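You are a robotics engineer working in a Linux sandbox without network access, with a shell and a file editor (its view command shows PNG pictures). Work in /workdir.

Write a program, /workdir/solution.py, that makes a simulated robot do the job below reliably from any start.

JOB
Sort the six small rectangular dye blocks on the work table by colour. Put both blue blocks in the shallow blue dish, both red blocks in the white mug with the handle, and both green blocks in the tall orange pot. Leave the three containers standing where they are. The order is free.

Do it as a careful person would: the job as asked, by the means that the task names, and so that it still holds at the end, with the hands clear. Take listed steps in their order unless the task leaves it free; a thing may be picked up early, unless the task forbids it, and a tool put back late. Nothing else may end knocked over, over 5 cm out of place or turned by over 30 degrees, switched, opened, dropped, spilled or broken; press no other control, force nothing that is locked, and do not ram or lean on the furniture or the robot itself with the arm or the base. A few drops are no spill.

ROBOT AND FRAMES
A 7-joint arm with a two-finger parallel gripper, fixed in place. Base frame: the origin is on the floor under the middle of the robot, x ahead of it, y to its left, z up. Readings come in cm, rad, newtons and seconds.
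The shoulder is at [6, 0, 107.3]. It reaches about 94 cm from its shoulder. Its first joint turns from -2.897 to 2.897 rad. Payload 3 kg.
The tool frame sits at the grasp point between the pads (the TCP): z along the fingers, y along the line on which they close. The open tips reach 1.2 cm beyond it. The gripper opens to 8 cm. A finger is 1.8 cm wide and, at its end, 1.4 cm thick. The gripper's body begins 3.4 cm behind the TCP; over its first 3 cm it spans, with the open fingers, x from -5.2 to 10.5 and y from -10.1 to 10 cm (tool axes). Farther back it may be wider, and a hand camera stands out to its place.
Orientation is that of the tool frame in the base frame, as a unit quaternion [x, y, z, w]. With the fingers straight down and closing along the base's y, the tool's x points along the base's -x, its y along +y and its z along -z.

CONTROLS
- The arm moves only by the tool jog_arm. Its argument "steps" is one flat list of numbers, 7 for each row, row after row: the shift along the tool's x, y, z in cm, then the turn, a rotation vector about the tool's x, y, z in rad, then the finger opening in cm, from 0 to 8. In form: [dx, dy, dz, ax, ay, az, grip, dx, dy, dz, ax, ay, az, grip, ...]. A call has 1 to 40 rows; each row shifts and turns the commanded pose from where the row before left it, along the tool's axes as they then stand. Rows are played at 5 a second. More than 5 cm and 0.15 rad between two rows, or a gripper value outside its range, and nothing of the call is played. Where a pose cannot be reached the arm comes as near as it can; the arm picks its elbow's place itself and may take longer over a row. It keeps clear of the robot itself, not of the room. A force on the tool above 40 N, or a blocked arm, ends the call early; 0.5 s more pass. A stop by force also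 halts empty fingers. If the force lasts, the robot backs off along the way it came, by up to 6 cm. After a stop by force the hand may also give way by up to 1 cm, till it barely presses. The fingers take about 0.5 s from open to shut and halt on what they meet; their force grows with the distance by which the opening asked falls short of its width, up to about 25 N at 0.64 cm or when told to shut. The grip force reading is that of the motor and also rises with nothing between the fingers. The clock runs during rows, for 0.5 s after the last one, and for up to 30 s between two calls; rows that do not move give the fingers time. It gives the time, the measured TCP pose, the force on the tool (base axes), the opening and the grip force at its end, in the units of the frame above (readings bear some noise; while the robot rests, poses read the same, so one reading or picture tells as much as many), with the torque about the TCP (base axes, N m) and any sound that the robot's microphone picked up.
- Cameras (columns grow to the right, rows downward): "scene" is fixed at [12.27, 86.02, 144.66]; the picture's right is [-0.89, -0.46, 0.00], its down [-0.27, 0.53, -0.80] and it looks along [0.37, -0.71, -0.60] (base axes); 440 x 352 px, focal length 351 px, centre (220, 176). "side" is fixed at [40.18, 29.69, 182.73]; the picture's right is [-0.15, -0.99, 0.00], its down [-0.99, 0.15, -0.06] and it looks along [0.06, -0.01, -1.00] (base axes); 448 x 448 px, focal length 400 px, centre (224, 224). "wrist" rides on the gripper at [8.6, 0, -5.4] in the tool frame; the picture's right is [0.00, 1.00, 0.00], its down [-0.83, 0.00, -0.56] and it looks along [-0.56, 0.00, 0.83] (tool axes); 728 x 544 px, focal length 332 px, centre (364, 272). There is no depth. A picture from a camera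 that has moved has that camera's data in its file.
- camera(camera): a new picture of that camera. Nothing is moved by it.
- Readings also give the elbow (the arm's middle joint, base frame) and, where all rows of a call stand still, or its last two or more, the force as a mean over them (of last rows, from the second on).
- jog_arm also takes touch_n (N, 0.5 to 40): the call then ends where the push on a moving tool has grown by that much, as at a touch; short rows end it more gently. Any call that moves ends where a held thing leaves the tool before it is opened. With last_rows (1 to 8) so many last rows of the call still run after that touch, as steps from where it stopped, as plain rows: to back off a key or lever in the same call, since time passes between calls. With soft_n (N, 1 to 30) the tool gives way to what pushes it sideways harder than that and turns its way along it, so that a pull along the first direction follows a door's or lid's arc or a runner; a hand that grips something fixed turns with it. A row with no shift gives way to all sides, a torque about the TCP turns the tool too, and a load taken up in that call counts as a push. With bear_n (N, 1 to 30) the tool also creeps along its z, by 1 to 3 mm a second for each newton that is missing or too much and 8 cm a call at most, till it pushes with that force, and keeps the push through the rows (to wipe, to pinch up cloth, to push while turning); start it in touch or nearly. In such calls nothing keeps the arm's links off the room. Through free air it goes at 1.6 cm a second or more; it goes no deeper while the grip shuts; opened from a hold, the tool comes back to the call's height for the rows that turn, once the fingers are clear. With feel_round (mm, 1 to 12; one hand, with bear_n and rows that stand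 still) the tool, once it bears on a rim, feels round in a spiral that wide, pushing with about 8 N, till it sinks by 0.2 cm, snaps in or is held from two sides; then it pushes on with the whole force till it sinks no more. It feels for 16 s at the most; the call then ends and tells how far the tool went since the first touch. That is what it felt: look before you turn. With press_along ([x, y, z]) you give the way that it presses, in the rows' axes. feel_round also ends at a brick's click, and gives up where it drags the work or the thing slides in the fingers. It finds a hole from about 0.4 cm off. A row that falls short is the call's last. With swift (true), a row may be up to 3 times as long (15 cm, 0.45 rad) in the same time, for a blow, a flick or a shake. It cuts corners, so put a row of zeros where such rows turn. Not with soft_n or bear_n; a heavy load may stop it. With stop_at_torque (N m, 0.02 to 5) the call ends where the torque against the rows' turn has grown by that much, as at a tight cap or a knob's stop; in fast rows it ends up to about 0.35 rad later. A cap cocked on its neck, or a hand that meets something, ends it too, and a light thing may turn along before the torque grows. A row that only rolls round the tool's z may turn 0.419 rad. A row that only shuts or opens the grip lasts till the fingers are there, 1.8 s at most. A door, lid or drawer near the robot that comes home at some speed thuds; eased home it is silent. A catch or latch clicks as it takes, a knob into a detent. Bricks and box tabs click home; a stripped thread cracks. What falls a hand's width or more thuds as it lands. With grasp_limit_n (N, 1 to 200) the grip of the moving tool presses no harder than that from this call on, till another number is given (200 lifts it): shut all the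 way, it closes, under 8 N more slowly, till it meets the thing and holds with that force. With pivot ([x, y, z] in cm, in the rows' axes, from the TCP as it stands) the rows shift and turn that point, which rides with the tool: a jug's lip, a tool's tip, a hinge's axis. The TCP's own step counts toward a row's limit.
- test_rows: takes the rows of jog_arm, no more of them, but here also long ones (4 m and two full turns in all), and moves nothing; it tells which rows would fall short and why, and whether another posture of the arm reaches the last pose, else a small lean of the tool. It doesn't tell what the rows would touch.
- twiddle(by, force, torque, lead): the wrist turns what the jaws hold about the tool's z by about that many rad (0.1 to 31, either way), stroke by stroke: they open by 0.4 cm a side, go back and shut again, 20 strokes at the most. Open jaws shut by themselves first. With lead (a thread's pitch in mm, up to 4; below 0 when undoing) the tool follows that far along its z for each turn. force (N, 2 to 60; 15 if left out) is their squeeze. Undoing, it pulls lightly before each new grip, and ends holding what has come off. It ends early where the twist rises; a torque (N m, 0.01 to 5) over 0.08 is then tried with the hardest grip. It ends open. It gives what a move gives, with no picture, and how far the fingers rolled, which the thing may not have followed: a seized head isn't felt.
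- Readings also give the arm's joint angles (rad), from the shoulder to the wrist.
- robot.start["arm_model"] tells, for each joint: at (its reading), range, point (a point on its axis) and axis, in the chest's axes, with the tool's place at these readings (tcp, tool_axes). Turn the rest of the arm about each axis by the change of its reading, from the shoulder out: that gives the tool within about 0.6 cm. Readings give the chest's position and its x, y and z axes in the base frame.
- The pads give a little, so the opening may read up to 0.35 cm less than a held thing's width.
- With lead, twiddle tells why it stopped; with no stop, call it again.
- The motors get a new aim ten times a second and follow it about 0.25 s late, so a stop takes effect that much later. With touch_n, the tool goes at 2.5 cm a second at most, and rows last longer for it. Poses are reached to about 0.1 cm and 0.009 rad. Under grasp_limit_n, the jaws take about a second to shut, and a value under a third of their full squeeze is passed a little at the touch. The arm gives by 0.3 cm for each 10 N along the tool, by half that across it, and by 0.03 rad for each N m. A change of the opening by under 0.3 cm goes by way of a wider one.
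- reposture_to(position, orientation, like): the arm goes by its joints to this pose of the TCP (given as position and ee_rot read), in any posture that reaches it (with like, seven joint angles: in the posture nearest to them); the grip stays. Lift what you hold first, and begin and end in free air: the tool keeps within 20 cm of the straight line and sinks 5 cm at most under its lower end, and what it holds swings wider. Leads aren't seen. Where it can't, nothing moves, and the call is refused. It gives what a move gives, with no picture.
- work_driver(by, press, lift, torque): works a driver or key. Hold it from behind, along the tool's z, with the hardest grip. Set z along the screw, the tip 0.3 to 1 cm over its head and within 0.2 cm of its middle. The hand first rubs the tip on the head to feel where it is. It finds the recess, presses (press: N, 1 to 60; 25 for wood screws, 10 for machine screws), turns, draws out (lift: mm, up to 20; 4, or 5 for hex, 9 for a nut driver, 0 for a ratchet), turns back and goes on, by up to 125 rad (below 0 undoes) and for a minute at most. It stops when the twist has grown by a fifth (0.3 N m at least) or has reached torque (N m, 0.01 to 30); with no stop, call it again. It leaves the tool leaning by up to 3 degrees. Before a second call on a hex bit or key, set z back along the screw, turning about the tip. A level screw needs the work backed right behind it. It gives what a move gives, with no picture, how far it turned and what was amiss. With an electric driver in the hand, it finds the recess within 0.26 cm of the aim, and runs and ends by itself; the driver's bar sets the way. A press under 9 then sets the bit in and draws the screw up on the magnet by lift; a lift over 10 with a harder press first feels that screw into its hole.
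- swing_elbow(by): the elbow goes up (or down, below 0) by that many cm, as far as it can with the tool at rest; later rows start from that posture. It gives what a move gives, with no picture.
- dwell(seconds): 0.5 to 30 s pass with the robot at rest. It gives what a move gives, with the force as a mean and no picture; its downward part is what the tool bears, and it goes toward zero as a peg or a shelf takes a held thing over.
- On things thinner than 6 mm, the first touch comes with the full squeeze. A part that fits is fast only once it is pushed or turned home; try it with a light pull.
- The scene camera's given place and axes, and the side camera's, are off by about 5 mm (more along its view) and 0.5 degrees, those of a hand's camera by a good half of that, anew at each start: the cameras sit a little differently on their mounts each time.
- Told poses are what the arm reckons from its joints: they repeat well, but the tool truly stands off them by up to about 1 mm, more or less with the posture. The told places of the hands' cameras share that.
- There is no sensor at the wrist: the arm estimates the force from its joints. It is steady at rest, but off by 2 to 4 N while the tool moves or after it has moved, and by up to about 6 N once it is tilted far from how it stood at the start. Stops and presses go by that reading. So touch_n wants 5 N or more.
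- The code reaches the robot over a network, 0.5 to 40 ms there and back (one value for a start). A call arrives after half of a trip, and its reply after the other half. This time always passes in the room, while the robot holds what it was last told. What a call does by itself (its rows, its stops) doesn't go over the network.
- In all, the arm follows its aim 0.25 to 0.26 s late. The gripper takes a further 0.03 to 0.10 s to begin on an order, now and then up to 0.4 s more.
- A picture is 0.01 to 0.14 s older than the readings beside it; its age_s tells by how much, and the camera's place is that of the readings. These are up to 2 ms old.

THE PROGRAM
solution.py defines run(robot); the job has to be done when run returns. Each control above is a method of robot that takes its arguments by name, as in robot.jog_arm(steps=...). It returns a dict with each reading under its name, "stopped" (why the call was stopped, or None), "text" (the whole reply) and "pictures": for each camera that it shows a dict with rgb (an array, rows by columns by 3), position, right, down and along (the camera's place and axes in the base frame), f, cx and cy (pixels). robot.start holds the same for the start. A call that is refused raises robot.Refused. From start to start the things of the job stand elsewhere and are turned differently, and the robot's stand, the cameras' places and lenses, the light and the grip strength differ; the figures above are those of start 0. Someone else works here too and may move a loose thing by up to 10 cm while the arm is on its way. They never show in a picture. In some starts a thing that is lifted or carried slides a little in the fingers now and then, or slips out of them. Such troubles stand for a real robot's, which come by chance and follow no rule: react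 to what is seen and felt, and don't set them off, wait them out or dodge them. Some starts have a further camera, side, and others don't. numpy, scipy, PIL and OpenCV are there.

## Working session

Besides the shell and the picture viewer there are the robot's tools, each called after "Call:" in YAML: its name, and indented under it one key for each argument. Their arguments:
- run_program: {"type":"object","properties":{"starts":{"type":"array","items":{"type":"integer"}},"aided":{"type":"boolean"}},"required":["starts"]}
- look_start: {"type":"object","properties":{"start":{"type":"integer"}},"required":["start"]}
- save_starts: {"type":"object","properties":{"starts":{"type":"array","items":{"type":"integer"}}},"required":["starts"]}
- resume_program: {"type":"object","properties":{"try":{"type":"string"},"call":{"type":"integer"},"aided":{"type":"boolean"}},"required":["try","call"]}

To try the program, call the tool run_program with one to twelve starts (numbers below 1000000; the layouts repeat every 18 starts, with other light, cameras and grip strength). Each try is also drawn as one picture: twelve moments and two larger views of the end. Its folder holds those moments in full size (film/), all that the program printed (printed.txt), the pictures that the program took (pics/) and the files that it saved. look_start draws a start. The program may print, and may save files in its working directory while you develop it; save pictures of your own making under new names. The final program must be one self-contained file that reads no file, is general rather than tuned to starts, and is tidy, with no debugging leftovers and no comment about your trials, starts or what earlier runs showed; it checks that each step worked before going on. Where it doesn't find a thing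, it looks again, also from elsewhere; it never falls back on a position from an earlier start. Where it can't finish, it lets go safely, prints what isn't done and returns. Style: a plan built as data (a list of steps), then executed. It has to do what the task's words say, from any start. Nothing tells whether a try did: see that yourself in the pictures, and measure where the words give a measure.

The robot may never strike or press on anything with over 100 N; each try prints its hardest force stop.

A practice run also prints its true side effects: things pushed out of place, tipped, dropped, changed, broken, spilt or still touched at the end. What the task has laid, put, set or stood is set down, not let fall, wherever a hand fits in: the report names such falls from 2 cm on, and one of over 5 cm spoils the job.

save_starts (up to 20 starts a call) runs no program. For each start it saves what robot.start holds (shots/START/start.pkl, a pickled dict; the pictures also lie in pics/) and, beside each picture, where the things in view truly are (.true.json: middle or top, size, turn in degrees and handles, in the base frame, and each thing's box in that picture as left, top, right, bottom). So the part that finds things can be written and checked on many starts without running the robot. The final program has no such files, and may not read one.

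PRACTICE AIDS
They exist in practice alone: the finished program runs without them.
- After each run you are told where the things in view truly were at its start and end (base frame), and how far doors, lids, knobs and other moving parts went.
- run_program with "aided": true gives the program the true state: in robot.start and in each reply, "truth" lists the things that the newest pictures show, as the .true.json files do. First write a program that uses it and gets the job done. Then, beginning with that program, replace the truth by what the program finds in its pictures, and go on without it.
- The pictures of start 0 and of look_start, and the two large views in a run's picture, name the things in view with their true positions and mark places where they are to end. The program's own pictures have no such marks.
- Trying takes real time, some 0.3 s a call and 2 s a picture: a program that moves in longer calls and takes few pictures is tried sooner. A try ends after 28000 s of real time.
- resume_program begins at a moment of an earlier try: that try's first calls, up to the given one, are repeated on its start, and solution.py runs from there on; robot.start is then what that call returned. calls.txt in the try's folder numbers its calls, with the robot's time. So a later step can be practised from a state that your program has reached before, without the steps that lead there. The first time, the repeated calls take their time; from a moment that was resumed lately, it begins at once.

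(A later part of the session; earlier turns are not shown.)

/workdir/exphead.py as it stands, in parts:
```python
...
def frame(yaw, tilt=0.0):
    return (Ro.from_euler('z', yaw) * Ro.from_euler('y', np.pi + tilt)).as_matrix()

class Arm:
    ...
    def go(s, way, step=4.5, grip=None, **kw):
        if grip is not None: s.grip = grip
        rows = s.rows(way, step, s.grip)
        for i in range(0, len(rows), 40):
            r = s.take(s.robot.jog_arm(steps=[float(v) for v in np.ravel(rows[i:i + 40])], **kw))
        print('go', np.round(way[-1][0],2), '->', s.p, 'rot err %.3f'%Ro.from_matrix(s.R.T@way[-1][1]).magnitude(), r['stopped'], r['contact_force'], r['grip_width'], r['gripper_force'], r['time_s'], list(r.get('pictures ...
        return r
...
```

Call:
run_program:
  starts: [20,38,56,74,92,110,128,146]
  aided: true

```text
start 20: the program ran to its end; ended at 16 s after 7 calls; force stops 0; side effects: none; picture: runs/004_start20/film.png
truly, at the start (base frame, cm): dye block middle [47.1, 2.4, 76.6], turned -90.0 degrees; white mug middle [62.7, 6.7, 80.7], turned 42.0 degrees; dye block middle [52.6, -31.2, 76.6], turned 57.0 degrees; dye block middle [48.3, -9.6, 76.6], turned 25.0 degrees; wax cube dish middle [64.0, -20.0, 77.1], turned -90.0 degrees; dye block middle [54.6, -43.8, 76.6], turned 75.0 degrees; dye block middle [51.0, -15.0, 76.6], turned -90.0 degrees; tool pot middle [65.9, -36.5, 81.8], turned -63.0 degrees; dye block middle [47.6, 8.5, 76.6], turned -107.0 degrees; tabbed wick middle [73.6, -0.4, 79.0], turned -90.0 degrees
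truly, at the end (base frame, cm): dye block middle [47.1, 2.4, 76.6], turned -90.0 degrees; white mug middle [62.7, 6.7, 80.7], turned 42.0 degrees; dye block middle [52.6, -31.2, 76.6], turned 57.0 degrees; dye block middle [48.3, -9.6, 76.6], turned 25.0 degrees; wax cube dish middle [64.0, -20.0, 77.1], turned -90.0 degrees; dye block middle [54.6, -43.8, 76.6], turned 75.0 degrees; dye block middle [65.9, -36.4, 77.2], turned 0.0 degrees; tool pot middle [65.9, -36.5, 81.8], turned -63.0 degrees; dye block middle [47.6, 8.5, 76.6], turned -107.0 degrees; paper towel middle [84.0, -29.4, 76.0], its own corners [[74.7, -17.8, 76.0], [72.4, -38.7, 76.0], [93.3, -41.0, 76.0], [95.6, -20.1, 76.0]], 100% lying open; scouring sponge middle [76.0, -67.0, 77.6]; bamboo skewer middle [100.9, -30.2, 87.0], turned -150.0 degrees; silicone mat middle [97.4, -50.2, 76.1], turned -150.0 degrees; silicone flower mould middle [101.6, -30.3, 79.6], turned -150.0 degrees; pink flower candle middle [101.6, -30.5, 79.8], turned -150.0 degrees; small dosing cup middle [95.8, -56.1, 78.2], turned -150.0 degrees
go [ 51. -15.  80.] -> [ 50.99 -14.98  79.99] rot err 0.004 None [-0.7, -1.5, 0.6] 4.0 0.0 4.5 []
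go [ 51.  -15.   77.4] -> [ 51.04 -14.97  77.41] rot err 0.004 None [-0.4, -1.4, -0.3] 4.0 0.1 6.5 []
hand 2.4 34.5 [51.05, -14.97, 77.41] 7.3
go [ 65.9 -36.5  95. ] -> [ 65.95 -36.36  95.14] rot err 0.012 None [-0.7, 0.2, 0.1] 2.4 35.1 11.1 []
go [ 65.9 -36.5  89. ] -> [ 65.86 -36.48  88.99] rot err 0.006 None [0.7, -1.5, -0.8] 2.4 35.1 14.0 []
hand 2.9 0.0 [65.86, -36.48, 88.99] 14.9
go [ 65.9 -36.5  95. ] -> [ 65.9  -36.53  94.95] rot err 0.006 None [-0.6, -1.7, -1.7] 2.9 0.0 15.8 []

start 38: the program ran to its end; ended at 17 s after 7 calls; force stops 0; side effects: none; picture: runs/004_start38/film.png
truly, at the start (base frame, cm): dye block middle [47.1, 2.4, 76.6], turned -90.0 degrees; white mug middle [62.7, 6.7, 80.7], turned 42.0 degrees; dye block middle [52.6, -31.2, 76.6], turned 57.0 degrees; dye block middle [48.3, -9.6, 76.6], turned 25.0 degrees; wax cube dish middle [64.0, -20.0, 77.1], turned -90.0 degrees; dye block middle [54.6, -43.8, 76.6], turned 75.0 degrees; dye block middle [51.0, -15.0, 76.6], turned -90.0 degrees; tool pot middle [65.9, -36.5, 81.8], turned -63.0 degrees; dye block middle [47.6, 8.5, 76.6], turned -107.0 degrees
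truly, at the end (base frame, cm): dye block middle [47.1, 2.4, 76.6], turned -90.0 degrees; white mug middle [62.7, 6.7, 80.7], turned 42.0 degrees; dye block middle [52.6, -31.2, 76.6], turned 57.0 degrees; dye block middle [48.3, -9.6, 76.6], turned 25.0 degrees; wax cube dish middle [64.0, -20.0, 77.1], turned -90.0 degrees; dye block middle [54.6, -43.8, 76.6], turned 75.0 degrees; dye block middle [66.0, -36.5, 77.2], turned 1.0 degrees; tool pot middle [65.9, -36.5, 81.8], turned -63.0 degrees; dye block middle [47.6, 8.5, 76.6], turned -107.0 degrees; paper towel middle [84.0, -29.4, 76.0], its own corners [[74.7, -17.8, 76.0], [72.4, -38.7, 76.0], [93.3, -40.9, 76.0], [95.6, -20.1, 76.0]], 100% lying open; bamboo skewer middle [100.9, -30.2, 87.0], turned -150.0 degrees; scouring sponge middle [76.0, -67.0, 77.6]; silicone mat middle [97.4, -50.2, 76.1], turned -150.0 degrees; pink flower candle middle [101.6, -30.4, 79.8], turned -150.0 degrees; silicone flower mould middle [101.6, -30.3, 79.6], turned -150.0 degrees; small dosing cup middle [95.8, -56.1, 78.2], turned -150.0 degrees
go [ 51. -15.  80.] -> [ 51.02 -15.11  80.06] rot err 0.006 None [0.8, 0.8, 0.3] 3.99 0.0 4.9 []
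go [ 51.  -15.   77.4] -> [ 51.01 -14.92  77.41] rot err 0.005 None [0.7, 0.0, 0.8] 3.99 0.1 6.9 []
hand 2.39 37.1 [51.0, -14.92, 77.4] 8.0
go [ 65.9 -36.5  95. ] -> [ 65.91 -36.4   94.98] rot err 0.003 None [-0.2, 0.7, -1.1] 2.39 36.6 11.8 []
go [ 65.9 -36.5  87.5] -> [ 65.91 -36.47  87.55] rot err 0.003 None [0.7, 0.1, 0.5] 2.39 36.4 15.4 []
hand 2.93 0.2 [65.92, -36.46, 87.55] 16.3
go [ 65.9 -36.5  95. ] -> [ 65.92 -36.43  94.89] rot err 0.003 None [0.2, 0.1, -0.6] 2.93 0.1 17.2 []

start 56: the program ran to its end; ended at 17 s after 7 calls; force stops 0; side effects: none; picture: runs/004_start56/film.png
truly, at the start (base frame, cm): dye block middle [47.1, 2.4, 76.6], turned -90.0 degrees; white mug middle [62.7, 6.7, 80.7], turned 42.0 degrees; dye block middle [52.6, -31.2, 76.6], turned 57.0 degrees; dye block middle [48.3, -9.6, 76.6], turned 25.0 degrees; wax cube dish middle [64.0, -20.0, 77.1], turned -90.0 degrees; dye block middle [54.6, -43.8, 76.6], turned 75.0 degrees; dye block middle [51.0, -15.0, 76.6], turned -90.0 degrees; tool pot middle [65.9, -36.5, 81.8], turned -63.0 degrees; dye block middle [47.6, 8.5, 76.6], turned -107.0 degrees; fluted tart mould middle [76.5, 20.0, 77.0], turned -90.0 degrees; tabbed wick middle [74.5, 6.2, 79.0], turned -90.0 degrees; fluted tart mould middle [76.5, 12.0, 77.0], turned -90.0 degrees
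truly, at the end (base frame, cm): dye block middle [47.1, 2.4, 76.6], turned -90.0 degrees; white mug middle [62.7, 6.7, 80.7], turned 42.0 degrees; dye block middle [52.6, -31.2, 76.6], turned 57.0 degrees; dye block middle [48.3, -9.6, 76.6], turned 25.0 degrees; wax cube dish middle [64.0, -20.0, 77.1], turned -90.0 degrees; dye block middle [54.6, -43.8, 76.6], turned 75.0 degrees; dye block middle [66.0, -36.4, 77.2], turned 0.0 degrees; tool pot middle [65.9, -36.5, 81.8], turned -63.0 degrees; dye block middle [47.6, 8.5, 76.6], turned -107.0 degrees; paper towel middle [84.0, -29.4, 76.0], its own corners [[74.7, -17.8, 76.0], [72.4, -38.7, 76.0], [93.3, -40.9, 76.0], [95.6, -20.1, 76.0]], 100% lying open; bamboo skewer middle [100.9, -30.2, 87.0], turned -150.0 degrees; scouring sponge middle [76.0, -67.0, 77.6]; silicone mat middle [97.4, -50.2, 76.1], turned -150.0 degrees; pink flower candle middle [101.6, -30.4, 79.8], turned -150.0 degrees; silicone flower mould middle [101.6, -30.3, 79.6], turned -150.0 degrees; small dosing cup middle [95.8, -56.1, 78.2], turned -150.0 degrees
go [ 51. -15.  80.] -> [ 50.94 -15.06  80.03] rot err 0.003 None [-2.1, 0.7, -0.2] 3.99 0.1 4.8 []
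go [ 51.  -15.   77.4] -> [ 51.08 -14.91  77.32] rot err 0.000 None [-1.2, 1.6, 0.6] 3.99 0.1 6.7 []
hand 2.43 29.6 [51.08, -14.91, 77.31] 7.6
go [ 65.9 -36.5  95. ] -> [ 65.93 -36.49  95.02] rot err 0.004 None [0.8, 0.6, -1.0] 2.43 28.5 11.3 []
go [ 65.9 -36.5  86.3] -> [ 65.92 -36.45  86.3 ] rot err 0.003 None [-0.4, 0.2, -2.2] 2.43 28.5 15.4 []
hand 2.91 0.1 [65.93, -36.46, 86.3] 16.3
go [ 65.9 -36.5  95. ] -> [ 65.85 -36.52  95.04] rot err 0.008 None [2.3, 3.0, -2.8] 2.91 0.0 17.2 []

start 74: the program ran to its end; ended at 18 s after 7 calls; force stops 0; side effects: none; picture: runs/004_start74/film.png
truly, at the start (base frame, cm): dye block middle [47.1, 2.4, 76.6], turned -90.0 degrees; white mug middle [62.7, 6.7, 80.7], turned 42.0 degrees; dye block middle [52.6, -31.2, 76.6], turned 57.0 degrees; dye block middle [48.3, -9.6, 76.6], turned 25.0 degrees; wax cube dish middle [64.0, -20.0, 77.1], turned -90.0 degrees; dye block middle [54.6, -43.8, 76.6], turned 75.0 degrees; dye block middle [51.0, -15.0, 76.6], turned -90.0 degrees; tool pot middle [65.9, -36.5, 81.8], turned -63.0 degrees; dye block middle [47.6, 8.5, 76.6], turned -107.0 degrees
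truly, at the end (base frame, cm): dye block middle [47.1, 2.4, 76.6], turned -90.0 degrees; white mug middle [62.7, 6.7, 80.7], turned 42.0 degrees; dye block middle [52.6, -31.2, 76.6], turned 57.0 degrees; dye block middle [48.3, -9.6, 76.6], turned 25.0 degrees; wax cube dish middle [64.0, -20.0, 77.1], turned -90.0 degrees; dye block middle [54.6, -43.8, 76.6], turned 75.0 degrees; dye block middle [65.9, -36.5, 77.2], turned 0.0 degrees; tool pot middle [65.9, -36.5, 81.8], turned -63.0 degrees; dye block middle [47.6, 8.5, 76.6], turned -107.0 degrees; paper towel middle [84.0, -29.4, 76.0], its own corners [[74.7, -17.8, 76.0], [72.4, -38.7, 76.0], [93.3, -40.9, 76.0], [95.6, -20.1, 76.0]], 100% lying open; scouring sponge middle [76.0, -67.0, 77.6]; bamboo skewer middle [100.9, -30.2, 87.0], turned -150.0 degrees; silicone mat middle [97.4, -50.2, 76.1], turned -150.0 degrees; pink flower candle middle [101.6, -30.4, 79.8], turned -150.0 degrees; silicone flower mould middle [101.6, -30.3, 79.6], turned -150.0 degrees; small dosing cup middle [95.8, -56.1, 78.2], turned -150.0 degrees
go [ 51. -15.  80.] -> [ 51.01 -14.99  80.02] rot err 0.004 None [1.0, -0.1, -0.2] 4.0 0.0 4.7 []
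go [ 51.  -15.   77.4] -> [ 50.97 -14.98  77.46] rot err 0.003 None [0.2, 0.8, 0.2] 4.0 0.0 6.6 []
hand 2.45 21.6 [50.96, -14.97, 77.46] 7.5
go [ 65.9 -36.5  95. ] -> [ 66.02 -36.55  94.81] rot err 0.008 None [-0.3, -0.5, -1.3] 2.45 20.8 11.2 []
go [ 65.9 -36.5  85.7] -> [ 65.97 -36.48  85.7 ] rot err 0.009 None [0.8, 0.4, 0.2] 2.45 21.0 15.4 []
hand 2.7 0.0 [65.97, -36.47, 85.72] 16.6
go [ 65.9 -36.5  95. ] -> [ 65.89 -36.58  94.98] rot err 0.005 None [-0.3, 0.5, -2.1] 2.95 0.0 17.7 []

start 92: the program ran to its end; ended at 16 s after 7 calls; force stops 0; side effects: none; picture: runs/004_start92/film.png
truly, at the start (base frame, cm): dye block middle [47.1, 2.4, 76.6], turned -90.0 degrees; white mug middle [62.7, 6.7, 80.7], turned 42.0 degrees; dye block middle [52.6, -31.2, 76.6], turned 57.0 degrees; dye block middle [48.3, -9.6, 76.6], turned 25.0 degrees; wax cube dish middle [64.0, -20.0, 77.1], turned -90.0 degrees; dye block middle [54.6, -43.8, 76.6], turned 75.0 degrees; dye block middle [51.0, -15.0, 76.6], turned -90.0 degrees; tool pot middle [65.9, -36.5, 81.8], turned -63.0 degrees; dye block middle [47.6, 8.5, 76.6], turned -107.0 degrees
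truly, at the end (base frame, cm): dye block middle [47.1, 2.4, 76.6], turned -90.0 degrees; white mug middle [62.7, 6.7, 80.7], turned 42.0 degrees; dye block middle [61.7, 5.8, 77.2], turned 0.0 degrees; dye block middle [48.3, -9.6, 76.6], turned 25.0 degrees; wax cube dish middle [64.0, -20.0, 77.1], turned -90.0 degrees; dye block middle [54.6, -43.8, 76.6], turned 75.0 degrees; dye block middle [51.0, -15.0, 76.6], turned -90.0 degrees; tool pot middle [65.9, -36.5, 81.8], turned -63.0 degrees; dye block middle [47.6, 8.5, 76.6], turned -107.0 degrees; tabbed wick middle [74.5, 6.2, 79.0], turned -90.0 degrees; tabbed wick middle [73.6, -0.4, 79.0], turned -90.0 degrees; tabbed wick middle [77.2, 2.1, 79.0], turned -90.0 degrees; tabbed wick middle [78.2, 4.3, 79.0], turned -90.0 degrees; fluted tart mould middle [76.5, 12.0, 77.0], turned -90.0 degrees; fluted tart mould middle [76.5, 20.0, 77.0], turned -90.0 degrees; wick centring bar middle [82.5, -1.0, 76.1], turned -85.0 degrees
go [ 52.6 -31.2  80. ] -> [ 52.62 -31.21  80.  ] rot err 0.003 None [-0.2, 0.7, 0.6] 4.0 0.2 4.3 []
go [ 52.6 -31.2  77.4] -> [ 52.65 -31.25  77.41] rot err 0.002 None [-0.2, 0.9, 2.9] 4.0 0.1 6.2 []
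hand 2.42 38.4 [52.65, -31.23, 77.41] 7.1
go [61.77  5.86 95.  ] -> [61.74  5.96 95.02] rot err 0.005 None [-0.8, -1.1, 1.7] 2.42 37.9 10.2 []
go [61.77  5.86 86.9 ] -> [61.73  5.83 86.88] rot err 0.005 None [-0.2, 1.8, 3.0] 2.38 38.0 14.0 []
hand 2.88 0.0 [61.74, 5.84, 86.9] 14.9
go [61.77  5.86 95.  ] -> [61.78  5.75 94.98] rot err 0.007 None [-1.7, 0.4, 1.4] 2.88 0.0 15.8 []

start 110: the program ran to its end; ended at 16 s after 7 calls; force stops 0; side effects: none; picture: runs/004_start110/film.png
truly, at the start (base frame, cm): dye block middle [47.1, 2.4, 76.6], turned -90.0 degrees; white mug middle [62.7, 6.7, 80.7], turned 42.0 degrees; dye block middle [52.6, -31.2, 76.6], turned 57.0 degrees; dye block middle [48.3, -9.6, 76.6], turned 25.0 degrees; wax cube dish middle [64.0, -20.0, 77.1], turned -90.0 degrees; dye block middle [54.6, -43.8, 76.6], turned 75.0 degrees; dye block middle [51.0, -15.0, 76.6], turned -90.0 degrees; tool pot middle [65.9, -36.5, 81.8], turned -63.0 degrees; dye block middle [47.6, 8.5, 76.6], turned -107.0 degrees
truly, at the end (base frame, cm): dye block middle [47.1, 2.4, 76.6], turned -90.0 degrees; white mug middle [62.7, 6.7, 80.7], turned 42.0 degrees; dye block middle [62.0, 5.7, 77.2], turned -1.0 degrees; dye block middle [48.3, -9.6, 76.6], turned 25.0 degrees; wax cube dish middle [64.0, -20.0, 77.1], turned -90.0 degrees; dye block middle [54.6, -43.8, 76.6], turned 75.0 degrees; dye block middle [51.0, -15.0, 76.6], turned -90.0 degrees; tool pot middle [66.5, -36.7, 81.8], turned -63.0 degrees; dye block middle [47.6, 8.5, 76.6], turned -107.0 degrees; tabbed wick middle [74.5, 6.2, 79.0], turned -90.0 degrees; tabbed wick middle [73.6, -0.4, 79.0], turned -90.0 degrees; tabbed wick middle [77.2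, 2.1, 79.0], turned -90.0 degrees; tabbed wick middle [78.2, 4.3, 79.0], turned -90.0 degrees; fluted tart mould middle [76.5, 12.0, 77.0], turned -90.0 degrees; fluted tart mould middle [76.5, 20.0, 77.0], turned -90.0 degrees; wick centring bar middle [82.5, -1.0, 76.1], turned -85.0 degrees
go [ 52.6 -31.2  80. ] -> [ 52.66 -31.16  79.99] rot err 0.004 None [-0.3, -0.6, -1.0] 4.0 0.0 3.7 []
go [ 52.6 -31.2  77.4] -> [ 52.63 -31.24  77.4 ] rot err 0.004 None [-1.8, -1.2, 0.0] 4.0 0.1 5.7 []
hand 2.43 39.6 [52.62, -31.24, 77.39] 6.6
go [61.77  5.86 95.  ] -> [61.61  5.96 94.99] rot err 0.006 None [-0.7, -1.9, -0.4] 2.42 38.8 9.7 []
go [61.77  5.86 85.  ] -> [61.87  5.75 85.04] rot err 0.009 None [-0.4, -0.9, -0.8] 2.42 38.8 14.3 []
hand 2.92 0.1 [61.86, 5.75, 85.03] 15.2
go [61.77  5.86 95.  ] -> [61.89  5.93 94.98] rot err 0.008 None [-1.0, -0.8, -2.3] 2.92 0.0 16.3 []

start 128: the program ran to its end; ended at 19 s after 7 calls; force stops 0; side effects: none; picture: runs/004_start128/film.png
truly, at the start (base frame, cm): dye block middle [47.1, 2.4, 76.6], turned -90.0 degrees; white mug middle [62.7, 6.7, 80.7], turned 42.0 degrees; dye block middle [52.6, -31.2, 76.6], turned 57.0 degrees; dye block middle [48.3, -9.6, 76.6], turned 25.0 degrees; wax cube dish middle [64.0, -20.0, 77.1], turned -90.0 degrees; dye block middle [54.6, -43.8, 76.6], turned 75.0 degrees; dye block middle [51.0, -15.0, 76.6], turned -90.0 degrees; tool pot middle [65.9, -36.5, 81.8], turned -63.0 degrees; dye block middle [47.6, 8.5, 76.6], turned -107.0 degrees
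truly, at the end (base frame, cm): dye block middle [47.1, 2.4, 76.6], turned -90.0 degrees; white mug middle [62.7, 6.7, 80.7], turned 42.0 degrees; dye block middle [61.8, 5.9, 77.2], turned 0.0 degrees; dye block middle [48.3, -9.6, 76.6], turned 25.0 degrees; wax cube dish middle [64.0, -20.0, 77.1], turned -90.0 degrees; dye block middle [54.6, -43.8, 76.6], turned 75.0 degrees; dye block middle [51.0, -15.0, 76.6], turned -90.0 degrees; tool pot middle [65.9, -36.5, 81.8], turned -63.0 degrees; dye block middle [47.6, 8.5, 76.6], turned -107.0 degrees; tabbed wick middle [74.5, 6.2, 79.0], turned -90.0 degrees; tabbed wick middle [73.6, -0.4, 79.0], turned -90.0 degrees; tabbed wick middle [77.2, 2.1, 79.0], turned -90.0 degrees; tabbed wick middle [78.2, 4.3, 79.0], turned -90.0 degrees; fluted tart mould middle [76.5, 12.0, 77.0], turned -90.0 degrees; fluted tart mould middle [76.5, 20.0, 77.0], turned -90.0 degrees; wick centring bar middle [82.5, -1.0, 76.1], turned -85.0 degrees
go [ 52.6 -31.2  80. ] -> [ 52.6 -31.2  80. ] rot err 0.002 None [0.1, -1.0, -0.5] 4.0 0.0 4.3 []
go [ 52.6 -31.2  77.4] -> [ 52.62 -31.18  77.4 ] rot err 0.002 None [-1.4, -0.9, -1.1] 4.0 0.0 6.2 []
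hand 2.41 44.8 [52.62, -31.18, 77.39] 7.1
go [61.77  5.86 95.  ] -> [61.94  5.69 94.96] rot err 0.006 None [-0.3, 0.2, -0.2] 2.41 45.1 11.0 []
go [61.77  5.86 83.6 ] -> [61.77  5.94 83.64] rot err 0.008 None [-0.7, -0.5, -1.0] 2.41 45.1 16.8 []
hand 2.92 0.0 [61.78, 5.93, 83.64] 18.0
go [61.77  5.86 95.  ] -> [61.69  5.88 95.  ] rot err 0.007 None [-1.2, -0.8, 1.4] 2.92 0.0 19.1 []

start 146: the program ran to its end; ended at 19 s after 7 calls; force stops 0; side effects: none; picture: runs/004_start146/film.png
truly, at the start (base frame, cm): dye block middle [47.1, 2.4, 76.6], turned -90.0 degrees; white mug middle [62.7, 6.7, 80.7], turned 42.0 degrees; dye block middle [52.6, -31.2, 76.6], turned 57.0 degrees; dye block middle [48.3, -9.6, 76.6], turned 25.0 degrees; wax cube dish middle [64.0, -20.0, 77.1], turned -90.0 degrees; dye block middle [54.6, -43.8, 76.6], turned 75.0 degrees; dye block middle [51.0, -15.0, 76.6], turned -90.0 degrees; tool pot middle [65.9, -36.5, 81.8], turned -63.0 degrees; dye block middle [47.6, 8.5, 76.6], turned -107.0 degrees
truly, at the end (base frame, cm): dye block middle [47.1, 2.4, 76.6], turned -90.0 degrees; white mug middle [62.6, 6.7, 80.7], turned 42.0 degrees; dye block middle [61.7, 6.0, 77.2], turned 0.0 degrees; dye block middle [48.3, -9.6, 76.6], turned 25.0 degrees; wax cube dish middle [64.0, -20.0, 77.1], turned -90.0 degrees; dye block middle [54.6, -43.8, 76.6], turned 75.0 degrees; dye block middle [51.0, -15.0, 76.6], turned -90.0 degrees; tool pot middle [65.9, -36.5, 81.8], turned -63.0 degrees; dye block middle [47.6, 8.5, 76.6], turned -107.0 degrees; tabbed wick middle [74.5, 6.2, 79.0], turned -90.0 degrees; tabbed wick middle [73.6, -0.4, 79.0], turned -90.0 degrees; tabbed wick middle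 [77.2, 2.1, 79.0], turned -90.0 degrees; tabbed wick middle [78.2, 4.3, 79.0], turned -90.0 degrees; fluted tart mould middle [76.5, 12.0, 77.0], turned -90.0 degrees; fluted tart mould middle [76.5, 20.0, 77.0], turned -90.0 degrees; wick centring bar middle [82.5, -1.0, 76.1], turned -85.0 degrees
go [ 52.6 -31.2  80. ] -> [ 52.61 -31.27  79.99] rot err 0.004 None [-0.4, 0.4, 0.5] 3.99 0.1 3.8 []
go [ 52.6 -31.2  77.4] -> [ 52.53 -31.05  77.42] rot err 0.006 None [-1.4, 0.9, 3.0] 3.99 0.0 5.7 []
hand 2.41 44.0 [52.53, -31.05, 77.42] 6.7
go [61.77  5.86 95.  ] -> [61.77  5.75 94.92] rot err 0.007 None [-0.4, 0.4, -0.4] 2.38 43.9 10.7 []
go [61.77  5.86 82.5 ] -> [61.87  5.89 82.51] rot err 0.005 None [-1.1, -1.2, 1.3] 2.38 44.1 16.2 []
hand 2.87 0.1 [61.85, 5.99, 82.49] 18.2
go [61.77  5.86 95.  ] -> [61.74  5.88 94.98] rot err 0.009 None [-1.0, 0.9, 2.3] 2.87 0.1 19.3 []
```

```bash
cd /workdir; cat exphead.py | sed 's/^        print(.go.*$//' > solution.py; cat >> solution.py <<'E'
import json
CAM=np.array([8.6,0,-5.4])
def run(robot):
    a = Arm(robot)
    T = robot.start['truth']; allT={}
    def note(T):
        for t in T: allT[(t['name'],round(t['centre'][0]),round(t['centre'][1]))]=t
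    note(T)
    get = lambda n: [t for t in T if t['name'] == n]
    mug, pot, dish = get('white mug')[0], get('tool pot')[0], get('wax cube dish')[0]
    B=np.array([t['centre'][:2] for t in get('dye block')])
    P=np.vstack([B,[t['centre'][:2] for t in (mug,pot,dish)]])
    c=P.mean(0); u=np.linalg.svd(P-c)[2][0]; n=np.array([u[1],-u[0]])
    if n@c<0: n=-n
    u=np.array([-n[1],n[0]]); az=np.arctan2(n[1],n[0])
    def view(xy,h,yaw,tilt):
        for k in range(12):
            R=frame(yaw,tilt); p=np.array([*xy,76+h])-R@CAM
            w=p-20.7*R[:,2]-[6,0,107.3]
            if np.linalg.norm(w)<77: break
            tilt-=0.08
        a.go([(p,R)]); r=robot.camera(camera='wrist'); note(r['truth'])
        if np.linalg.norm(a.p-p)>0.5: print('short',p,a.p)
    view(c-22*u-10*n,38,az+0.5,0.35)
    view(c-10*n,38,az,0.35)
    view(c+22*u-10*n,38,az-0.5,0.35)
    view(c+12*u+6*n,34,az+0.6,0.3)
    view(c-12*u+6*n,34,az-0.6,0.3)
    for t in (pot,dish,mug):
        q=np.array(t['centre'][:2]); y=np.arctan2(q[1],q[0]-6); d=np.array([np.cos(y),np.sin(y)])
        view(q-4*d,28,y,0.15)
    b=B[np.argmax((B-c)@n*2+(B-c)@u)]
    y=np.arctan2(b[1],b[0]-6); d=np.array([np.cos(y),np.sin(y)]); e=np.array([-d[1],d[0]])
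    for s,t,dy in ((-10,-8,0.5),(0,-10,0),(10,-8,-0.5),(11,3,-0.8),(-11,3,0.8)):
        view(b+s*e+t*d,23,y+dy,0.15)
    json.dump(list(allT.values()),open('truth.json','w'))
E
```

```text
(no output)
```

Call:
run_program:
  starts: [0,1,3,4,5,7,8,10,11,13,15,17]
  aided: true

```text
start 0: the program ran to its end; ended at 25 s after 26 calls; force stops 0; side effects: none; picture: runs/005_start0/film.png
truly, at the start (base frame, cm): dye block middle [36.9, 44.6, 76.6], turned 27.0 degrees; white mug middle [50.0, 49.6, 80.7], turned -31.0 degrees; dye block middle [64.3, 24.1, 76.6], turned -142.0 degrees; dye block middle [45.7, 34.9, 76.6], turned -118.0 degrees; wax cube dish middle [70.0, 34.7, 77.1], turned -45.0 degrees; dye block middle [74.7, 23.6, 76.6], turned 131.0 degrees; dye block middle [59.4, 40.2, 76.6], turned -6.0 degrees; tool pot middle [80.2, 10.5, 81.8], turned 104.0 degrees; dye block middle [34.7, 49.9, 76.6], turned -45.0 degrees
truly, at the end (base frame, cm): dye block middle [36.9, 44.6, 76.6], turned 27.0 degrees; white mug middle [50.0, 49.6, 80.7], turned -31.0 degrees; dye block middle [64.3, 24.1, 76.6], turned -142.0 degrees; dye block middle [45.7, 34.9, 76.6], turned -118.0 degrees; wax cube dish middle [70.0, 34.7, 77.1], turned -45.0 degrees; dye block middle [74.7, 23.6, 76.6], turned 131.0 degrees; dye block middle [59.4, 40.2, 76.6], turned -6.0 degrees; tool pot middle [80.2, 10.5, 81.8], turned 104.0 degrees; dye block middle [34.7, 49.9, 76.6], turned -45.0 degrees; tabbed wick middle [58.9, 60.6, 79.0], turned -45.0 degrees; fluted tart mould middle [56.2, 66.1, 77.0], turned -45.0 degrees; tabbed wick middle [62.9, 55.3, 79.0], turned -45.0 degrees; fluted tart mould middle [50.5, 71.8, 77.0],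 turned -45.0 degrees; tabbed wick middle [62.8, 61.9, 79.0], turned -45.0 degrees; tabbed wick middle [63.7, 59.6, 79.0], turned -45.0 degrees; wick centring bar middle [69.6, 61.2, 76.1], turned -40.0 degrees
truly, parts that move: stain remover spray trigger turns from 0 (shut) to 20 (open) degrees: -0 at the start, -0 to -0 on the way, -0 at the end

start 1: the program ran to its end; ended at 24 s after 26 calls; force stops 0; side effects: none; picture: runs/005_start1/film.png
truly, at the start (base frame, cm): dye block middle [39.9, 48.8, 76.6], turned 115.0 degrees; white mug middle [56.3, 41.6, 80.7], turned -73.0 degrees; dye block middle [63.9, 16.8, 76.6], turned 141.0 degrees; dye block middle [38.4, 34.2, 76.6], turned 1.0 degrees; wax cube dish middle [69.0, 26.3, 77.1], turned -58.0 degrees; dye block middle [65.6, 10.0, 76.6], turned -165.0 degrees; dye block middle [51.4, 22.4, 76.6], turned -2.0 degrees; tool pot middle [78.8, 15.0, 81.8], turned 95.0 degrees; dye block middle [31.5, 44.6, 76.6], turned -79.0 degrees
truly, at the end (base frame, cm): dye block middle [39.9, 48.8, 76.6], turned 115.0 degrees; white mug middle [56.3, 41.6, 80.7], turned -73.0 degrees; dye block middle [63.9, 16.8, 76.6], turned 141.0 degrees; dye block middle [38.4, 34.2, 76.6], turned 1.0 degrees; wax cube dish middle [69.0, 26.3, 77.1], turned -58.0 degrees; dye block middle [65.6, 10.0, 76.6], turned -165.0 degrees; dye block middle [51.4, 22.4, 76.6], turned -2.0 degrees; tool pot middle [78.8, 15.0, 81.8], turned 95.0 degrees; dye block middle [31.5, 44.6, 76.6], turned -79.0 degrees; tabbed wick middle [55.4, 57.1, 79.0], turned -45.0 degrees; tabbed wick middle [59.4, 51.8, 79.0], turned -45.0 degrees; tabbed wick middle [60.2, 56.1, 79.0], turned -45.0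 degrees; fluted tart mould middle [52.7, 62.6, 77.0], turned -45.0 degrees; tabbed wick middle [59.3, 58.3, 79.0], turned -45.0 degrees; fluted tart mould middle [47.0, 68.2, 77.0], turned -45.0 degrees; wick centring bar middle [66.1, 57.6, 76.1], turned -40.0 degrees
truly, parts that move: stain remover spray trigger turns from 0 (shut) to 20 (open) degrees: -0 at the start, -0 to -0 on the way, -0 at the end

start 3: the program ran to its end; ended at 26 s after 26 calls; force stops 0; side effects: none; picture: runs/005_start3/film.png
truly, at the start (base frame, cm): dye block middle [39.1, 49.6, 76.6], turned 175.0 degrees; white mug middle [53.8, 50.8, 80.7], turned -45.0 degrees; dye block middle [69.1, 25.0, 76.6], turned -98.0 degrees; dye block middle [45.4, 44.5, 76.6], turned -166.0 degrees; wax cube dish middle [66.5, 38.2, 77.1], turned -45.0 degrees; dye block middle [74.0, 14.6, 76.6], turned -138.0 degrees; dye block middle [51.5, 31.3, 76.6], turned 121.0 degrees; tool pot middle [81.9, 20.9, 81.8], turned 8.0 degrees; dye block middle [47.2, 64.8, 76.6], turned -28.0 degrees
truly, at the end (base frame, cm): dye block middle [39.1, 49.6, 76.6], turned 175.0 degrees; white mug middle [53.8, 50.8, 80.7], turned -45.0 degrees; dye block middle [69.1, 25.0, 76.6], turned -98.0 degrees; dye block middle [45.4, 44.5, 76.6], turned -166.0 degrees; wax cube dish middle [66.5, 38.2, 77.1], turned -45.0 degrees; dye block middle [74.0, 14.6, 76.6], turned -138.0 degrees; dye block middle [51.5, 31.3, 76.6], turned 121.0 degrees; tool pot middle [81.9, 20.9, 81.8], turned 8.0 degrees; dye block middle [47.2, 64.8, 76.6], turned -28.0 degrees; tabbed wick middle [59.3, 65.4, 79.0], turned -45.0 degrees; fluted tart mould middle [52.7, 69.7, 77.0],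 turned -45.0 degrees; tabbed wick middle [55.4, 64.1, 79.0], turned -45.0 degrees; tabbed wick middle [60.2, 63.1, 79.0], turned -45.0 degrees; fluted tart mould middle [47.0, 75.3, 77.0], turned -45.0 degrees; tabbed wick middle [59.4, 58.8, 79.0], turned -45.0 degrees; tin lid middle [56.9, 83.1, 76.6], turned -45.0 degrees
truly, parts that move: stain remover spray trigger turns from 0 (shut) to 20 (open) degrees: -0 at the start, -0 to -0 on the way, -0 at the end

start 4: the program ran to its end; ended at 27 s after 26 calls; force stops 0; side effects: none; picture: runs/005_start4/film.png
truly, at the start (base frame, cm): dye block middle [39.7, 42.6, 76.6], turned -41.0 degrees; white mug middle [47.8, 46.1, 80.7], turned -39.0 degrees; dye block middle [55.9, 16.6, 76.6], turned -58.0 degrees; dye block middle [44.1, 31.3, 76.6], turned -63.0 degrees; wax cube dish middle [66.5, 30.4, 77.1], turned -35.0 degrees; dye block middle [68.7, 5.5, 76.6], turned 97.0 degrees; dye block middle [51.8, 30.5, 76.6], turned 18.0 degrees; tool pot middle [79.8, 15.8, 81.8], turned -39.0 degrees; dye block middle [38.4, 55.4, 76.6], turned -83.0 degrees
truly, at the end (base frame, cm): dye block middle [39.7, 42.6, 76.6], turned -41.0 degrees; white mug middle [51.5, 36.9, 80.7], turned -40.0 degrees; dye block middle [55.9, 16.6, 76.6], turned -58.0 degrees; dye block middle [44.1, 31.3, 76.6], turned -63.0 degrees; wax cube dish middle [66.5, 30.4, 77.1], turned -35.0 degrees; dye block middle [68.7, 5.5, 76.6], turned 97.0 degrees; dye block middle [51.8, 30.5, 76.6], turned 18.0 degrees; tool pot middle [79.8, 15.8, 81.8], turned -39.0 degrees; dye block middle [38.4, 55.4, 76.6], turned -83.0 degrees; tabbed wick middle [51.8, 60.6, 79.0], turned -45.0 degrees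; fluted tart mould middle [49.1, 66.1, 77.0], turned -45.0 degrees; tabbed wick middle [55.8, 61.9, 79.0], turned -45.0 degrees; tabbed wick middle [56.6, 59.6, 79.0], turned -45.0 degrees; tabbed wick middle [55.8, 55.3, 79.0], turned -45.0 degrees; fluted tart mould middle [43.5, 71.8, 77.0], turned -45.0 degrees; wick centring bar middle [62.6, 61.2, 76.1], turned -40.0 degrees
truly, parts that move: stain remover spray trigger turns from 0 (shut) to 20 (open) degrees: -0 at the start, -0 to -0 on the way, -0 at the end

start 5: the program ran to its end; ended at 25 s after 26 calls; force stops 0; side effects: none; picture: runs/005_start5/film.png
truly, at the start (base frame, cm): dye block middle [34.3, 39.9, 76.6], turned -31.0 degrees; white mug middle [42.2, 47.7, 80.7], turned -134.0 degrees; dye block middle [63.1, 19.9, 76.6], turned 74.0 degrees; dye block middle [51.4, 40.0, 76.6], turned 151.0 degrees; wax cube dish middle [59.1, 32.4, 77.1], turned 149.0 degrees; dye block middle [69.6, 4.9, 76.6], turned -101.0 degrees; dye block middle [54.0, 20.1, 76.6], turned -124.0 degrees; tool pot middle [72.1, 23.8, 81.8], turned -50.0 degrees; dye block middle [23.8, 42.4, 76.6], turned -90.0 degrees; tabbed wick middle [52.3, 51.8, 79.0], turned -45.0 degrees; tabbed wick middle [48.3, 57.1, 79.0], turned -45.0 degrees; tabbed wick middle [53.1, 56.1, 79.0], turned -45.0 degrees
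truly, at the end (base frame, cm): dye block middle [34.3, 39.9, 76.6], turned -31.0 degrees; white mug middle [37.1, 53.6, 80.7], turned -135.0 degrees; dye block middle [63.1, 19.9, 76.6], turned 74.0 degrees; dye block middle [51.4, 40.0, 76.6], turned 151.0 degrees; wax cube dish middle [59.1, 32.4, 77.1], turned 149.0 degrees; dye block middle [69.6, 4.9, 76.6], turned -101.0 degrees; dye block middle [54.0, 20.1, 76.6], turned -124.0 degrees; tool pot middle [72.1, 23.8, 81.8], turned -50.0 degrees; dye block middle [23.8, 42.4, 76.6], turned -90.0 degrees; tabbed wick middle [52.3, 51.8, 79.0], turned -45.0 degrees; tabbed wick middle [53.1, 56.1, 79.0], turned -45.0 degrees; wick centring bar middle [59.0, 57.7, 76.1], turned -40.0 degrees; tabbed wick middle [52.2, 58.4, 79.0], turned -45.0 degrees; wick centring bar middle [61.1, 59.8, 76.1], turned -49.0 degrees; paper towel middle [80.1, 38.7, 76.0], its own corners [[65.4, 40.2, 76.0], [78.6, 23.9, 76.0], [94.9, 37.1, 76.0], [81.7, 53.4, 76.0]], 100% lying open; tabbed wick middle [48.3, 57.1, 79.0], turned -45.0 degrees

start 7: the program ran to its end; ended at 24 s after 26 calls; force stops 0; side effects: none; picture: runs/005_start7/film.png
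truly, at the start (base frame, cm): dye block middle [33.1, 40.9, 76.6], turned -81.0 degrees; white mug middle [51.8, 45.6, 80.7], turned -57.0 degrees; dye block middle [54.3, 25.2, 76.6], turned 53.0 degrees; dye block middle [42.2, 39.5, 76.6], turned 114.0 degrees; wax cube dish middle [62.9, 34.7, 77.1], turned -45.0 degrees; dye block middle [61.8, 14.3, 76.6], turned -71.0 degrees; dye block middle [48.2, 27.7, 76.6], turned 175.0 degrees; tool pot middle [68.9, 22.5, 81.8], turned -44.0 degrees; dye block middle [38.0, 49.3, 76.6], turned -33.0 degrees
truly, at the end (base frame, cm): dye block middle [33.1, 40.9, 76.6], turned -81.0 degrees; white mug middle [51.8, 45.6, 80.7], turned -57.0 degrees; dye block middle [54.3, 25.2, 76.6], turned 53.0 degrees; dye block middle [42.2, 39.5, 76.6], turned 114.0 degrees; wax cube dish middle [62.9, 34.7, 77.1], turned -45.0 degrees; dye block middle [61.8, 14.3, 76.6], turned -71.0 degrees; dye block middle [48.2, 27.7, 76.6], turned 175.0 degrees; tool pot middle [68.9, 22.5, 81.8], turned -44.0 degrees; dye block middle [38.0, 49.3, 76.6], turned -33.0 degrees; tabbed wick middle [51.8, 60.6, 79.0], turned -45.0 degrees; tabbed wick middle [55.8, 55.3, 79.0], turned -45.0 degrees; tabbed wick middle [56.6, 59.6, 79.0], turned -45.0 degrees; tabbed wick middle [55.8, 61.9, 79.0], turned -45.0 degrees; fluted tart mould middle [49.1, 66.1, 77.0], turned -45.0 degrees; wick centring bar middle [62.6, 61.2, 76.1], turned -40.0 degrees; fluted tart mould middle [43.5, 71.8, 77.0], turned -45.0 degrees

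start 8: the program ran to its end; ended at 23 s after 26 calls; force stops 0; side effects: none; picture: runs/005_start8/film.png
truly, at the start (base frame, cm): dye block middle [40.5, 44.9, 76.6], turned 13.0 degrees; white mug middle [50.3, 47.3, 80.7], turned -45.0 degrees; dye block middle [53.9, 23.1, 76.6], turned -17.0 degrees; dye block middle [39.7, 38.2, 76.6], turned 121.0 degrees; wax cube dish middle [60.7, 33.9, 77.1], turned 47.0 degrees; dye block middle [59.7, 16.0, 76.6], turned 16.0 degrees; dye block middle [42.1, 30.1, 76.6], turned 36.0 degrees; tool pot middle [76.1, 21.3, 81.8], turned -91.0 degrees; dye block middle [43.6, 53.8, 76.6], turned -24.0 degrees
truly, at the end (base frame, cm): dye block middle [40.5, 44.9, 76.6], turned 13.0 degrees; white mug middle [50.3, 47.3, 80.7], turned -45.0 degrees; dye block middle [53.9, 23.1, 76.6], turned -17.0 degrees; dye block middle [39.7, 38.2, 76.6], turned 121.0 degrees; wax cube dish middle [60.7, 33.9, 77.1], turned 47.0 degrees; dye block middle [59.7, 16.0, 76.6], turned 16.0 degrees; dye block middle [42.1, 30.1, 76.6], turned 36.0 degrees; tool pot middle [76.1, 21.3, 81.8], turned -91.0 degrees; dye block middle [43.6, 53.8, 76.6], turned -24.0 degrees; tabbed wick middle [51.8, 60.6, 79.0], turned -45.0 degrees; tabbed wick middle [55.8, 55.3, 79.0], turned -45.0 degrees; tabbed wick middle [56.6, 59.6, 79.0], turned -45.0 degrees; tabbed wick middle [55.8, 61.9, 79.0], turned -45.0 degrees; fluted tart mould middle [49.1, 66.1, 77.0], turned -45.0 degrees; wick centring bar middle [62.6, 61.2, 76.1], turned -40.0 degrees; wick centring bar middle [64.7, 63.3, 76.1], turned -49.0 degrees
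truly, parts that move: stain remover spray trigger turns from 0 (shut) to 20 (open) degrees: -0 at the start, -0 to -0 on the way, -0 at the end

start 10: the program ran to its end; ended at 25 s after 26 calls; force stops 0; side effects: none; picture: runs/005_start10/film.png
truly, at the start (base frame, cm): dye block middle [50.7, -5.7, 76.6], turned -52.0 degrees; white mug middle [61.4, 4.8, 80.7], turned -57.0 degrees; dye block middle [58.3, -36.2, 76.6], turned 64.0 degrees; dye block middle [52.3, -12.4, 76.6], turned -68.0 degrees; wax cube dish middle [64.0, -25.0, 77.1], turned -90.0 degrees; dye block middle [46.7, -37.8, 76.6], turned 73.0 degrees; dye block middle [48.1, -24.0, 76.6], turned -175.0 degrees; tool pot middle [54.9, -48.6, 81.8], turned -127.0 degrees; dye block middle [48.6, 5.0, 76.6], turned 5.0 degrees
truly, at the end (base frame, cm): dye block middle [50.7, -5.7, 76.6], turned -52.0 degrees; white mug middle [61.4, 4.8, 80.7], turned -57.0 degrees; dye block middle [58.3, -36.2, 76.6], turned 64.0 degrees; dye block middle [52.3, -12.4, 76.6], turned -68.0 degrees; wax cube dish middle [64.0, -25.0, 77.1], turned -90.0 degrees; dye block middle [46.7, -37.8, 76.6], turned 73.0 degrees; dye block middle [48.1, -24.0, 76.6], turned -175.0 degrees; tool pot middle [54.9, -48.6, 81.8], turned -127.0 degrees; dye block middle [48.6, 5.0, 76.6], turned 5.0 degrees; tabbed wick middle [74.5, 1.2, 79.0], turned -90.0 degrees; tabbed wick middle [73.6, -5.4, 79.0], turned -90.0 degrees; tabbed wick middle [77.2, -2.9, 79.0], turned -90.0 degrees; fluted tart mould middle [76.5, 7.0, 77.0], turned -90.0 degrees; tabbed wick middle [78.2, -0.7, 79.0], turned -90.0 degrees; fluted tart mould middle [76.5, 15.0, 77.0], turned -90.0 degrees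; wick centring bar middle [82.5, -6.0, 76.1], turned -85.0 degrees

start 11: the program ran to its end; ended at 24 s after 26 calls; force stops 0; side effects: none; picture: runs/005_start11/film.png
truly, at the start (base frame, cm): dye block middle [42.6, 56.0, 76.6], turned -56.0 degrees; white mug middle [53.8, 46.5, 80.7], turned 35.0 degrees; dye block middle [58.1, 31.9, 76.6], turned -31.0 degrees; dye block middle [35.3, 44.1, 76.6], turned 132.0 degrees; wax cube dish middle [66.5, 38.2, 77.1], turned -45.0 degrees; dye block middle [69.6, 24.2, 76.6], turned 146.0 degrees; dye block middle [48.0, 34.0, 76.6], turned 50.0 degrees; tool pot middle [79.2, 18.0, 81.8], turned 13.0 degrees; dye block middle [36.0, 54.2, 76.6], turned -117.0 degrees
truly, at the end (base frame, cm): dye block middle [42.6, 56.0, 76.6], turned -56.0 degrees; white mug middle [53.8, 46.5, 80.7], turned 35.0 degrees; dye block middle [58.1, 31.9, 76.6], turned -31.0 degrees; dye block middle [35.3, 44.1, 76.6], turned 132.0 degrees; wax cube dish middle [66.5, 38.2, 77.1], turned -45.0 degrees; dye block middle [69.6, 24.2, 76.6], turned 146.0 degrees; dye block middle [48.0, 34.0, 76.6], turned 50.0 degrees; tool pot middle [79.2, 18.0, 81.8], turned 13.0 degrees; dye block middle [36.0, 54.2, 76.6], turned -117.0 degrees; tabbed wick middle [55.4, 64.1, 79.0], turned -45.0 degrees; tabbed wick middle [59.4, 58.8, 79.0], turned -45.0 degrees; tabbed wick middle [60.2, 63.1, 79.0], turned -45.0 degrees; tabbed wick middle [59.3, 65.4, 79.0], turned -45.0 degrees; fluted tart mould middle [52.7, 69.7, 77.0], turned -45.0 degrees; fluted tart mould middle [47.0, 75.3, 77.0], turned -45.0 degrees; wick centring bar middle [66.1, 64.7, 76.1], turned -40.0 degrees
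truly, parts that move: stain remover spray trigger turns from 0 (shut) to 20 (open) degrees: -0 at the start, -0 to -0 on the way, -0 at the end

start 13: the program ran to its end; ended at 26 s after 26 calls; force stops 0; side effects: none; picture: runs/005_start13/film.png
truly, at the start (base frame, cm): dye block middle [46.1, 57.6, 76.6], turned -142.0 degrees; white mug middle [42.8, 45.8, 80.7], turned 148.0 degrees; dye block middle [55.0, 23.9, 76.6], turned 157.0 degrees; dye block middle [37.7, 37.6, 76.6], turned -23.0 degrees; wax cube dish middle [59.7, 34.3, 77.1], turned -133.0 degrees; dye block middle [60.9, 15.7, 76.6], turned 83.0 degrees; dye block middle [46.5, 29.6, 76.6], turned 88.0 degrees; tool pot middle [78.7, 15.7, 81.8], turned 52.0 degrees; dye block middle [28.6, 50.4, 76.6], turned -135.0 degrees
truly, at the end (base frame, cm): dye block middle [46.1, 57.6, 76.6], turned -142.0 degrees; white mug middle [42.8, 45.8, 80.7], turned 148.0 degrees; dye block middle [55.0, 23.9, 76.6], turned 157.0 degrees; dye block middle [37.7, 37.6, 76.6], turned -23.0 degrees; wax cube dish middle [59.7, 34.3, 77.1], turned -133.0 degrees; dye block middle [60.9, 15.7, 76.6], turned 83.0 degrees; dye block middle [46.5, 29.6, 76.6], turned 88.0 degrees; tool pot middle [78.7, 15.7, 81.8], turned 52.0 degrees; dye block middle [28.6, 50.4, 76.6], turned -135.0 degrees; tabbed wick middle [55.8, 61.9, 79.0], turned -45.0 degrees; tabbed wick middle [56.6, 59.6, 79.0], turned -45.0 degrees; tabbed wick middle [51.8, 60.6, 79.0], turned -45.0 degrees; tabbed wick middle [55.8, 55.3, 79.0], turned -45.0 degrees; fluted tart mould middle [49.1, 66.1, 77.0], turned -45.0 degrees; wick centring bar middle [62.6, 61.2, 76.1], turned -40.0 degrees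; wick centring bar middle [64.7, 63.3, 76.1], turned -49.0 degrees
truly, parts that move: stain remover spray trigger turns from 0 (shut) to 20 (open) degrees: -0 at the start, -0 to -0 on the way, -0 at the end

start 15: the program ran to its end; ended at 25 s after 26 calls; force stops 0; side effects: none; picture: runs/005_start15/film.png
truly, at the start (base frame, cm): dye block middle [72.0, 6.6, 76.6], turned 177.0 degrees; white mug middle [69.0, -2.2, 80.7], turned -90.0 degrees; dye block middle [59.4, -24.7, 76.6], turned -155.0 degrees; dye block middle [61.0, 2.7, 76.6], turned -164.0 degrees; wax cube dish middle [69.0, -20.0, 77.1], turned -90.0 degrees; dye block middle [60.8, -31.4, 76.6], turned -81.0 degrees; dye block middle [54.6, -11.3, 76.6], turned 81.0 degrees; tool pot middle [52.5, -44.7, 81.8], turned 119.0 degrees; dye block middle [62.5, 10.5, 76.6], turned -68.0 degrees
truly, at the end (base frame, cm): dye block middle [72.0, 6.6, 76.6], turned 177.0 degrees; white mug middle [69.0, -2.2, 80.7], turned -90.0 degrees; dye block middle [59.4, -24.7, 76.6], turned -155.0 degrees; dye block middle [61.0, 2.7, 76.6], turned -164.0 degrees; wax cube dish middle [69.0, -20.0, 77.1], turned -90.0 degrees; dye block middle [60.8, -31.4, 76.6], turned -81.0 degrees; dye block middle [54.6, -11.3, 76.6], turned 81.0 degrees; tool pot middle [52.5, -44.7, 81.8], turned 119.0 degrees; dye block middle [62.5, 10.5, 76.6], turned -68.0 degrees; tabbed wick middle [82.2, 2.1, 79.0], turned -90.0 degrees; tabbed wick middle [83.2, 4.3, 79.0], turned -90.0 degrees; tabbed wick middle [78.6, -0.4, 79.0], turned -90.0 degrees; tabbed wick middle [79.5, 6.2, 79.0], turned -90.0 degrees; wick centring bar middle [87.5, -1.0, 76.1], turned -85.0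 degrees; fluted tart mould middle [81.5, 12.0, 77.0], turned -90.0 degrees; wick centring bar middle [90.5, -1.0, 76.1], turned -94.0 degrees

start 17: the program ran to its end; ended at 24 s after 26 calls; force stops 0; side effects: none; picture: runs/005_start17/film.png
truly, at the start (base frame, cm): dye block middle [46.0, 56.1, 76.6], turned -124.0 degrees; white mug middle [58.5, 47.7, 80.7], turned 43.0 degrees; dye block middle [68.2, 26.0, 76.6], turned 4.0 degrees; dye block middle [40.2, 36.8, 76.6], turned -73.0 degrees; wax cube dish middle [62.9, 34.6, 77.1], turned -45.0 degrees; dye block middle [65.0, 10.3, 76.6], turned -16.0 degrees; dye block middle [46.9, 26.0, 76.6], turned 158.0 degrees; tool pot middle [75.2, 11.6, 81.8], turned -137.0 degrees; dye block middle [36.6, 50.3, 76.6], turned 133.0 degrees
truly, at the end (base frame, cm): dye block middle [46.0, 56.1, 76.6], turned -124.0 degrees; white mug middle [58.5, 47.7, 80.7], turned 43.0 degrees; dye block middle [68.2, 26.0, 76.6], turned 4.0 degrees; dye block middle [40.2, 36.8, 76.6], turned -73.0 degrees; wax cube dish middle [62.9, 34.6, 77.1], turned -45.0 degrees; dye block middle [65.0, 10.3, 76.6], turned -16.0 degrees; dye block middle [46.9, 26.0, 76.6], turned 158.0 degrees; tool pot middle [75.2, 11.6, 81.8], turned -137.0 degrees; dye block middle [36.6, 50.3, 76.6], turned 133.0 degrees; tabbed wick middle [55.8, 61.9, 79.0], turned -45.0 degrees; tabbed wick middle [56.6, 59.6, 79.0], turned -45.0 degrees; tabbed wick middle [51.8, 60.6, 79.0], turned -45.0 degrees; tabbed wick middle [55.9, 55.3, 79.0], turned -45.0 degrees; fluted tart mould middle [49.1, 66.1, 77.0], turned -45.0 degrees; wick centring bar middle [62.6, 61.2, 76.1], turned -40.0 degrees; wick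 centring bar middle [64.7, 63.3, 76.1], turned -49.0 degrees
```

```bash
cd /workdir; ls runs; cat runs/005*/printed.txt | head -20
```

```text
002_start2
004_start110
004_start128
004_start146
004_start20
004_start38
004_start56
004_start74
004_start92
005_start0
005_start1
005_start10
005_start11
005_start13
005_start15
005_start17
005_start3
005_start4
005_start5
005_start7
005_start8
```

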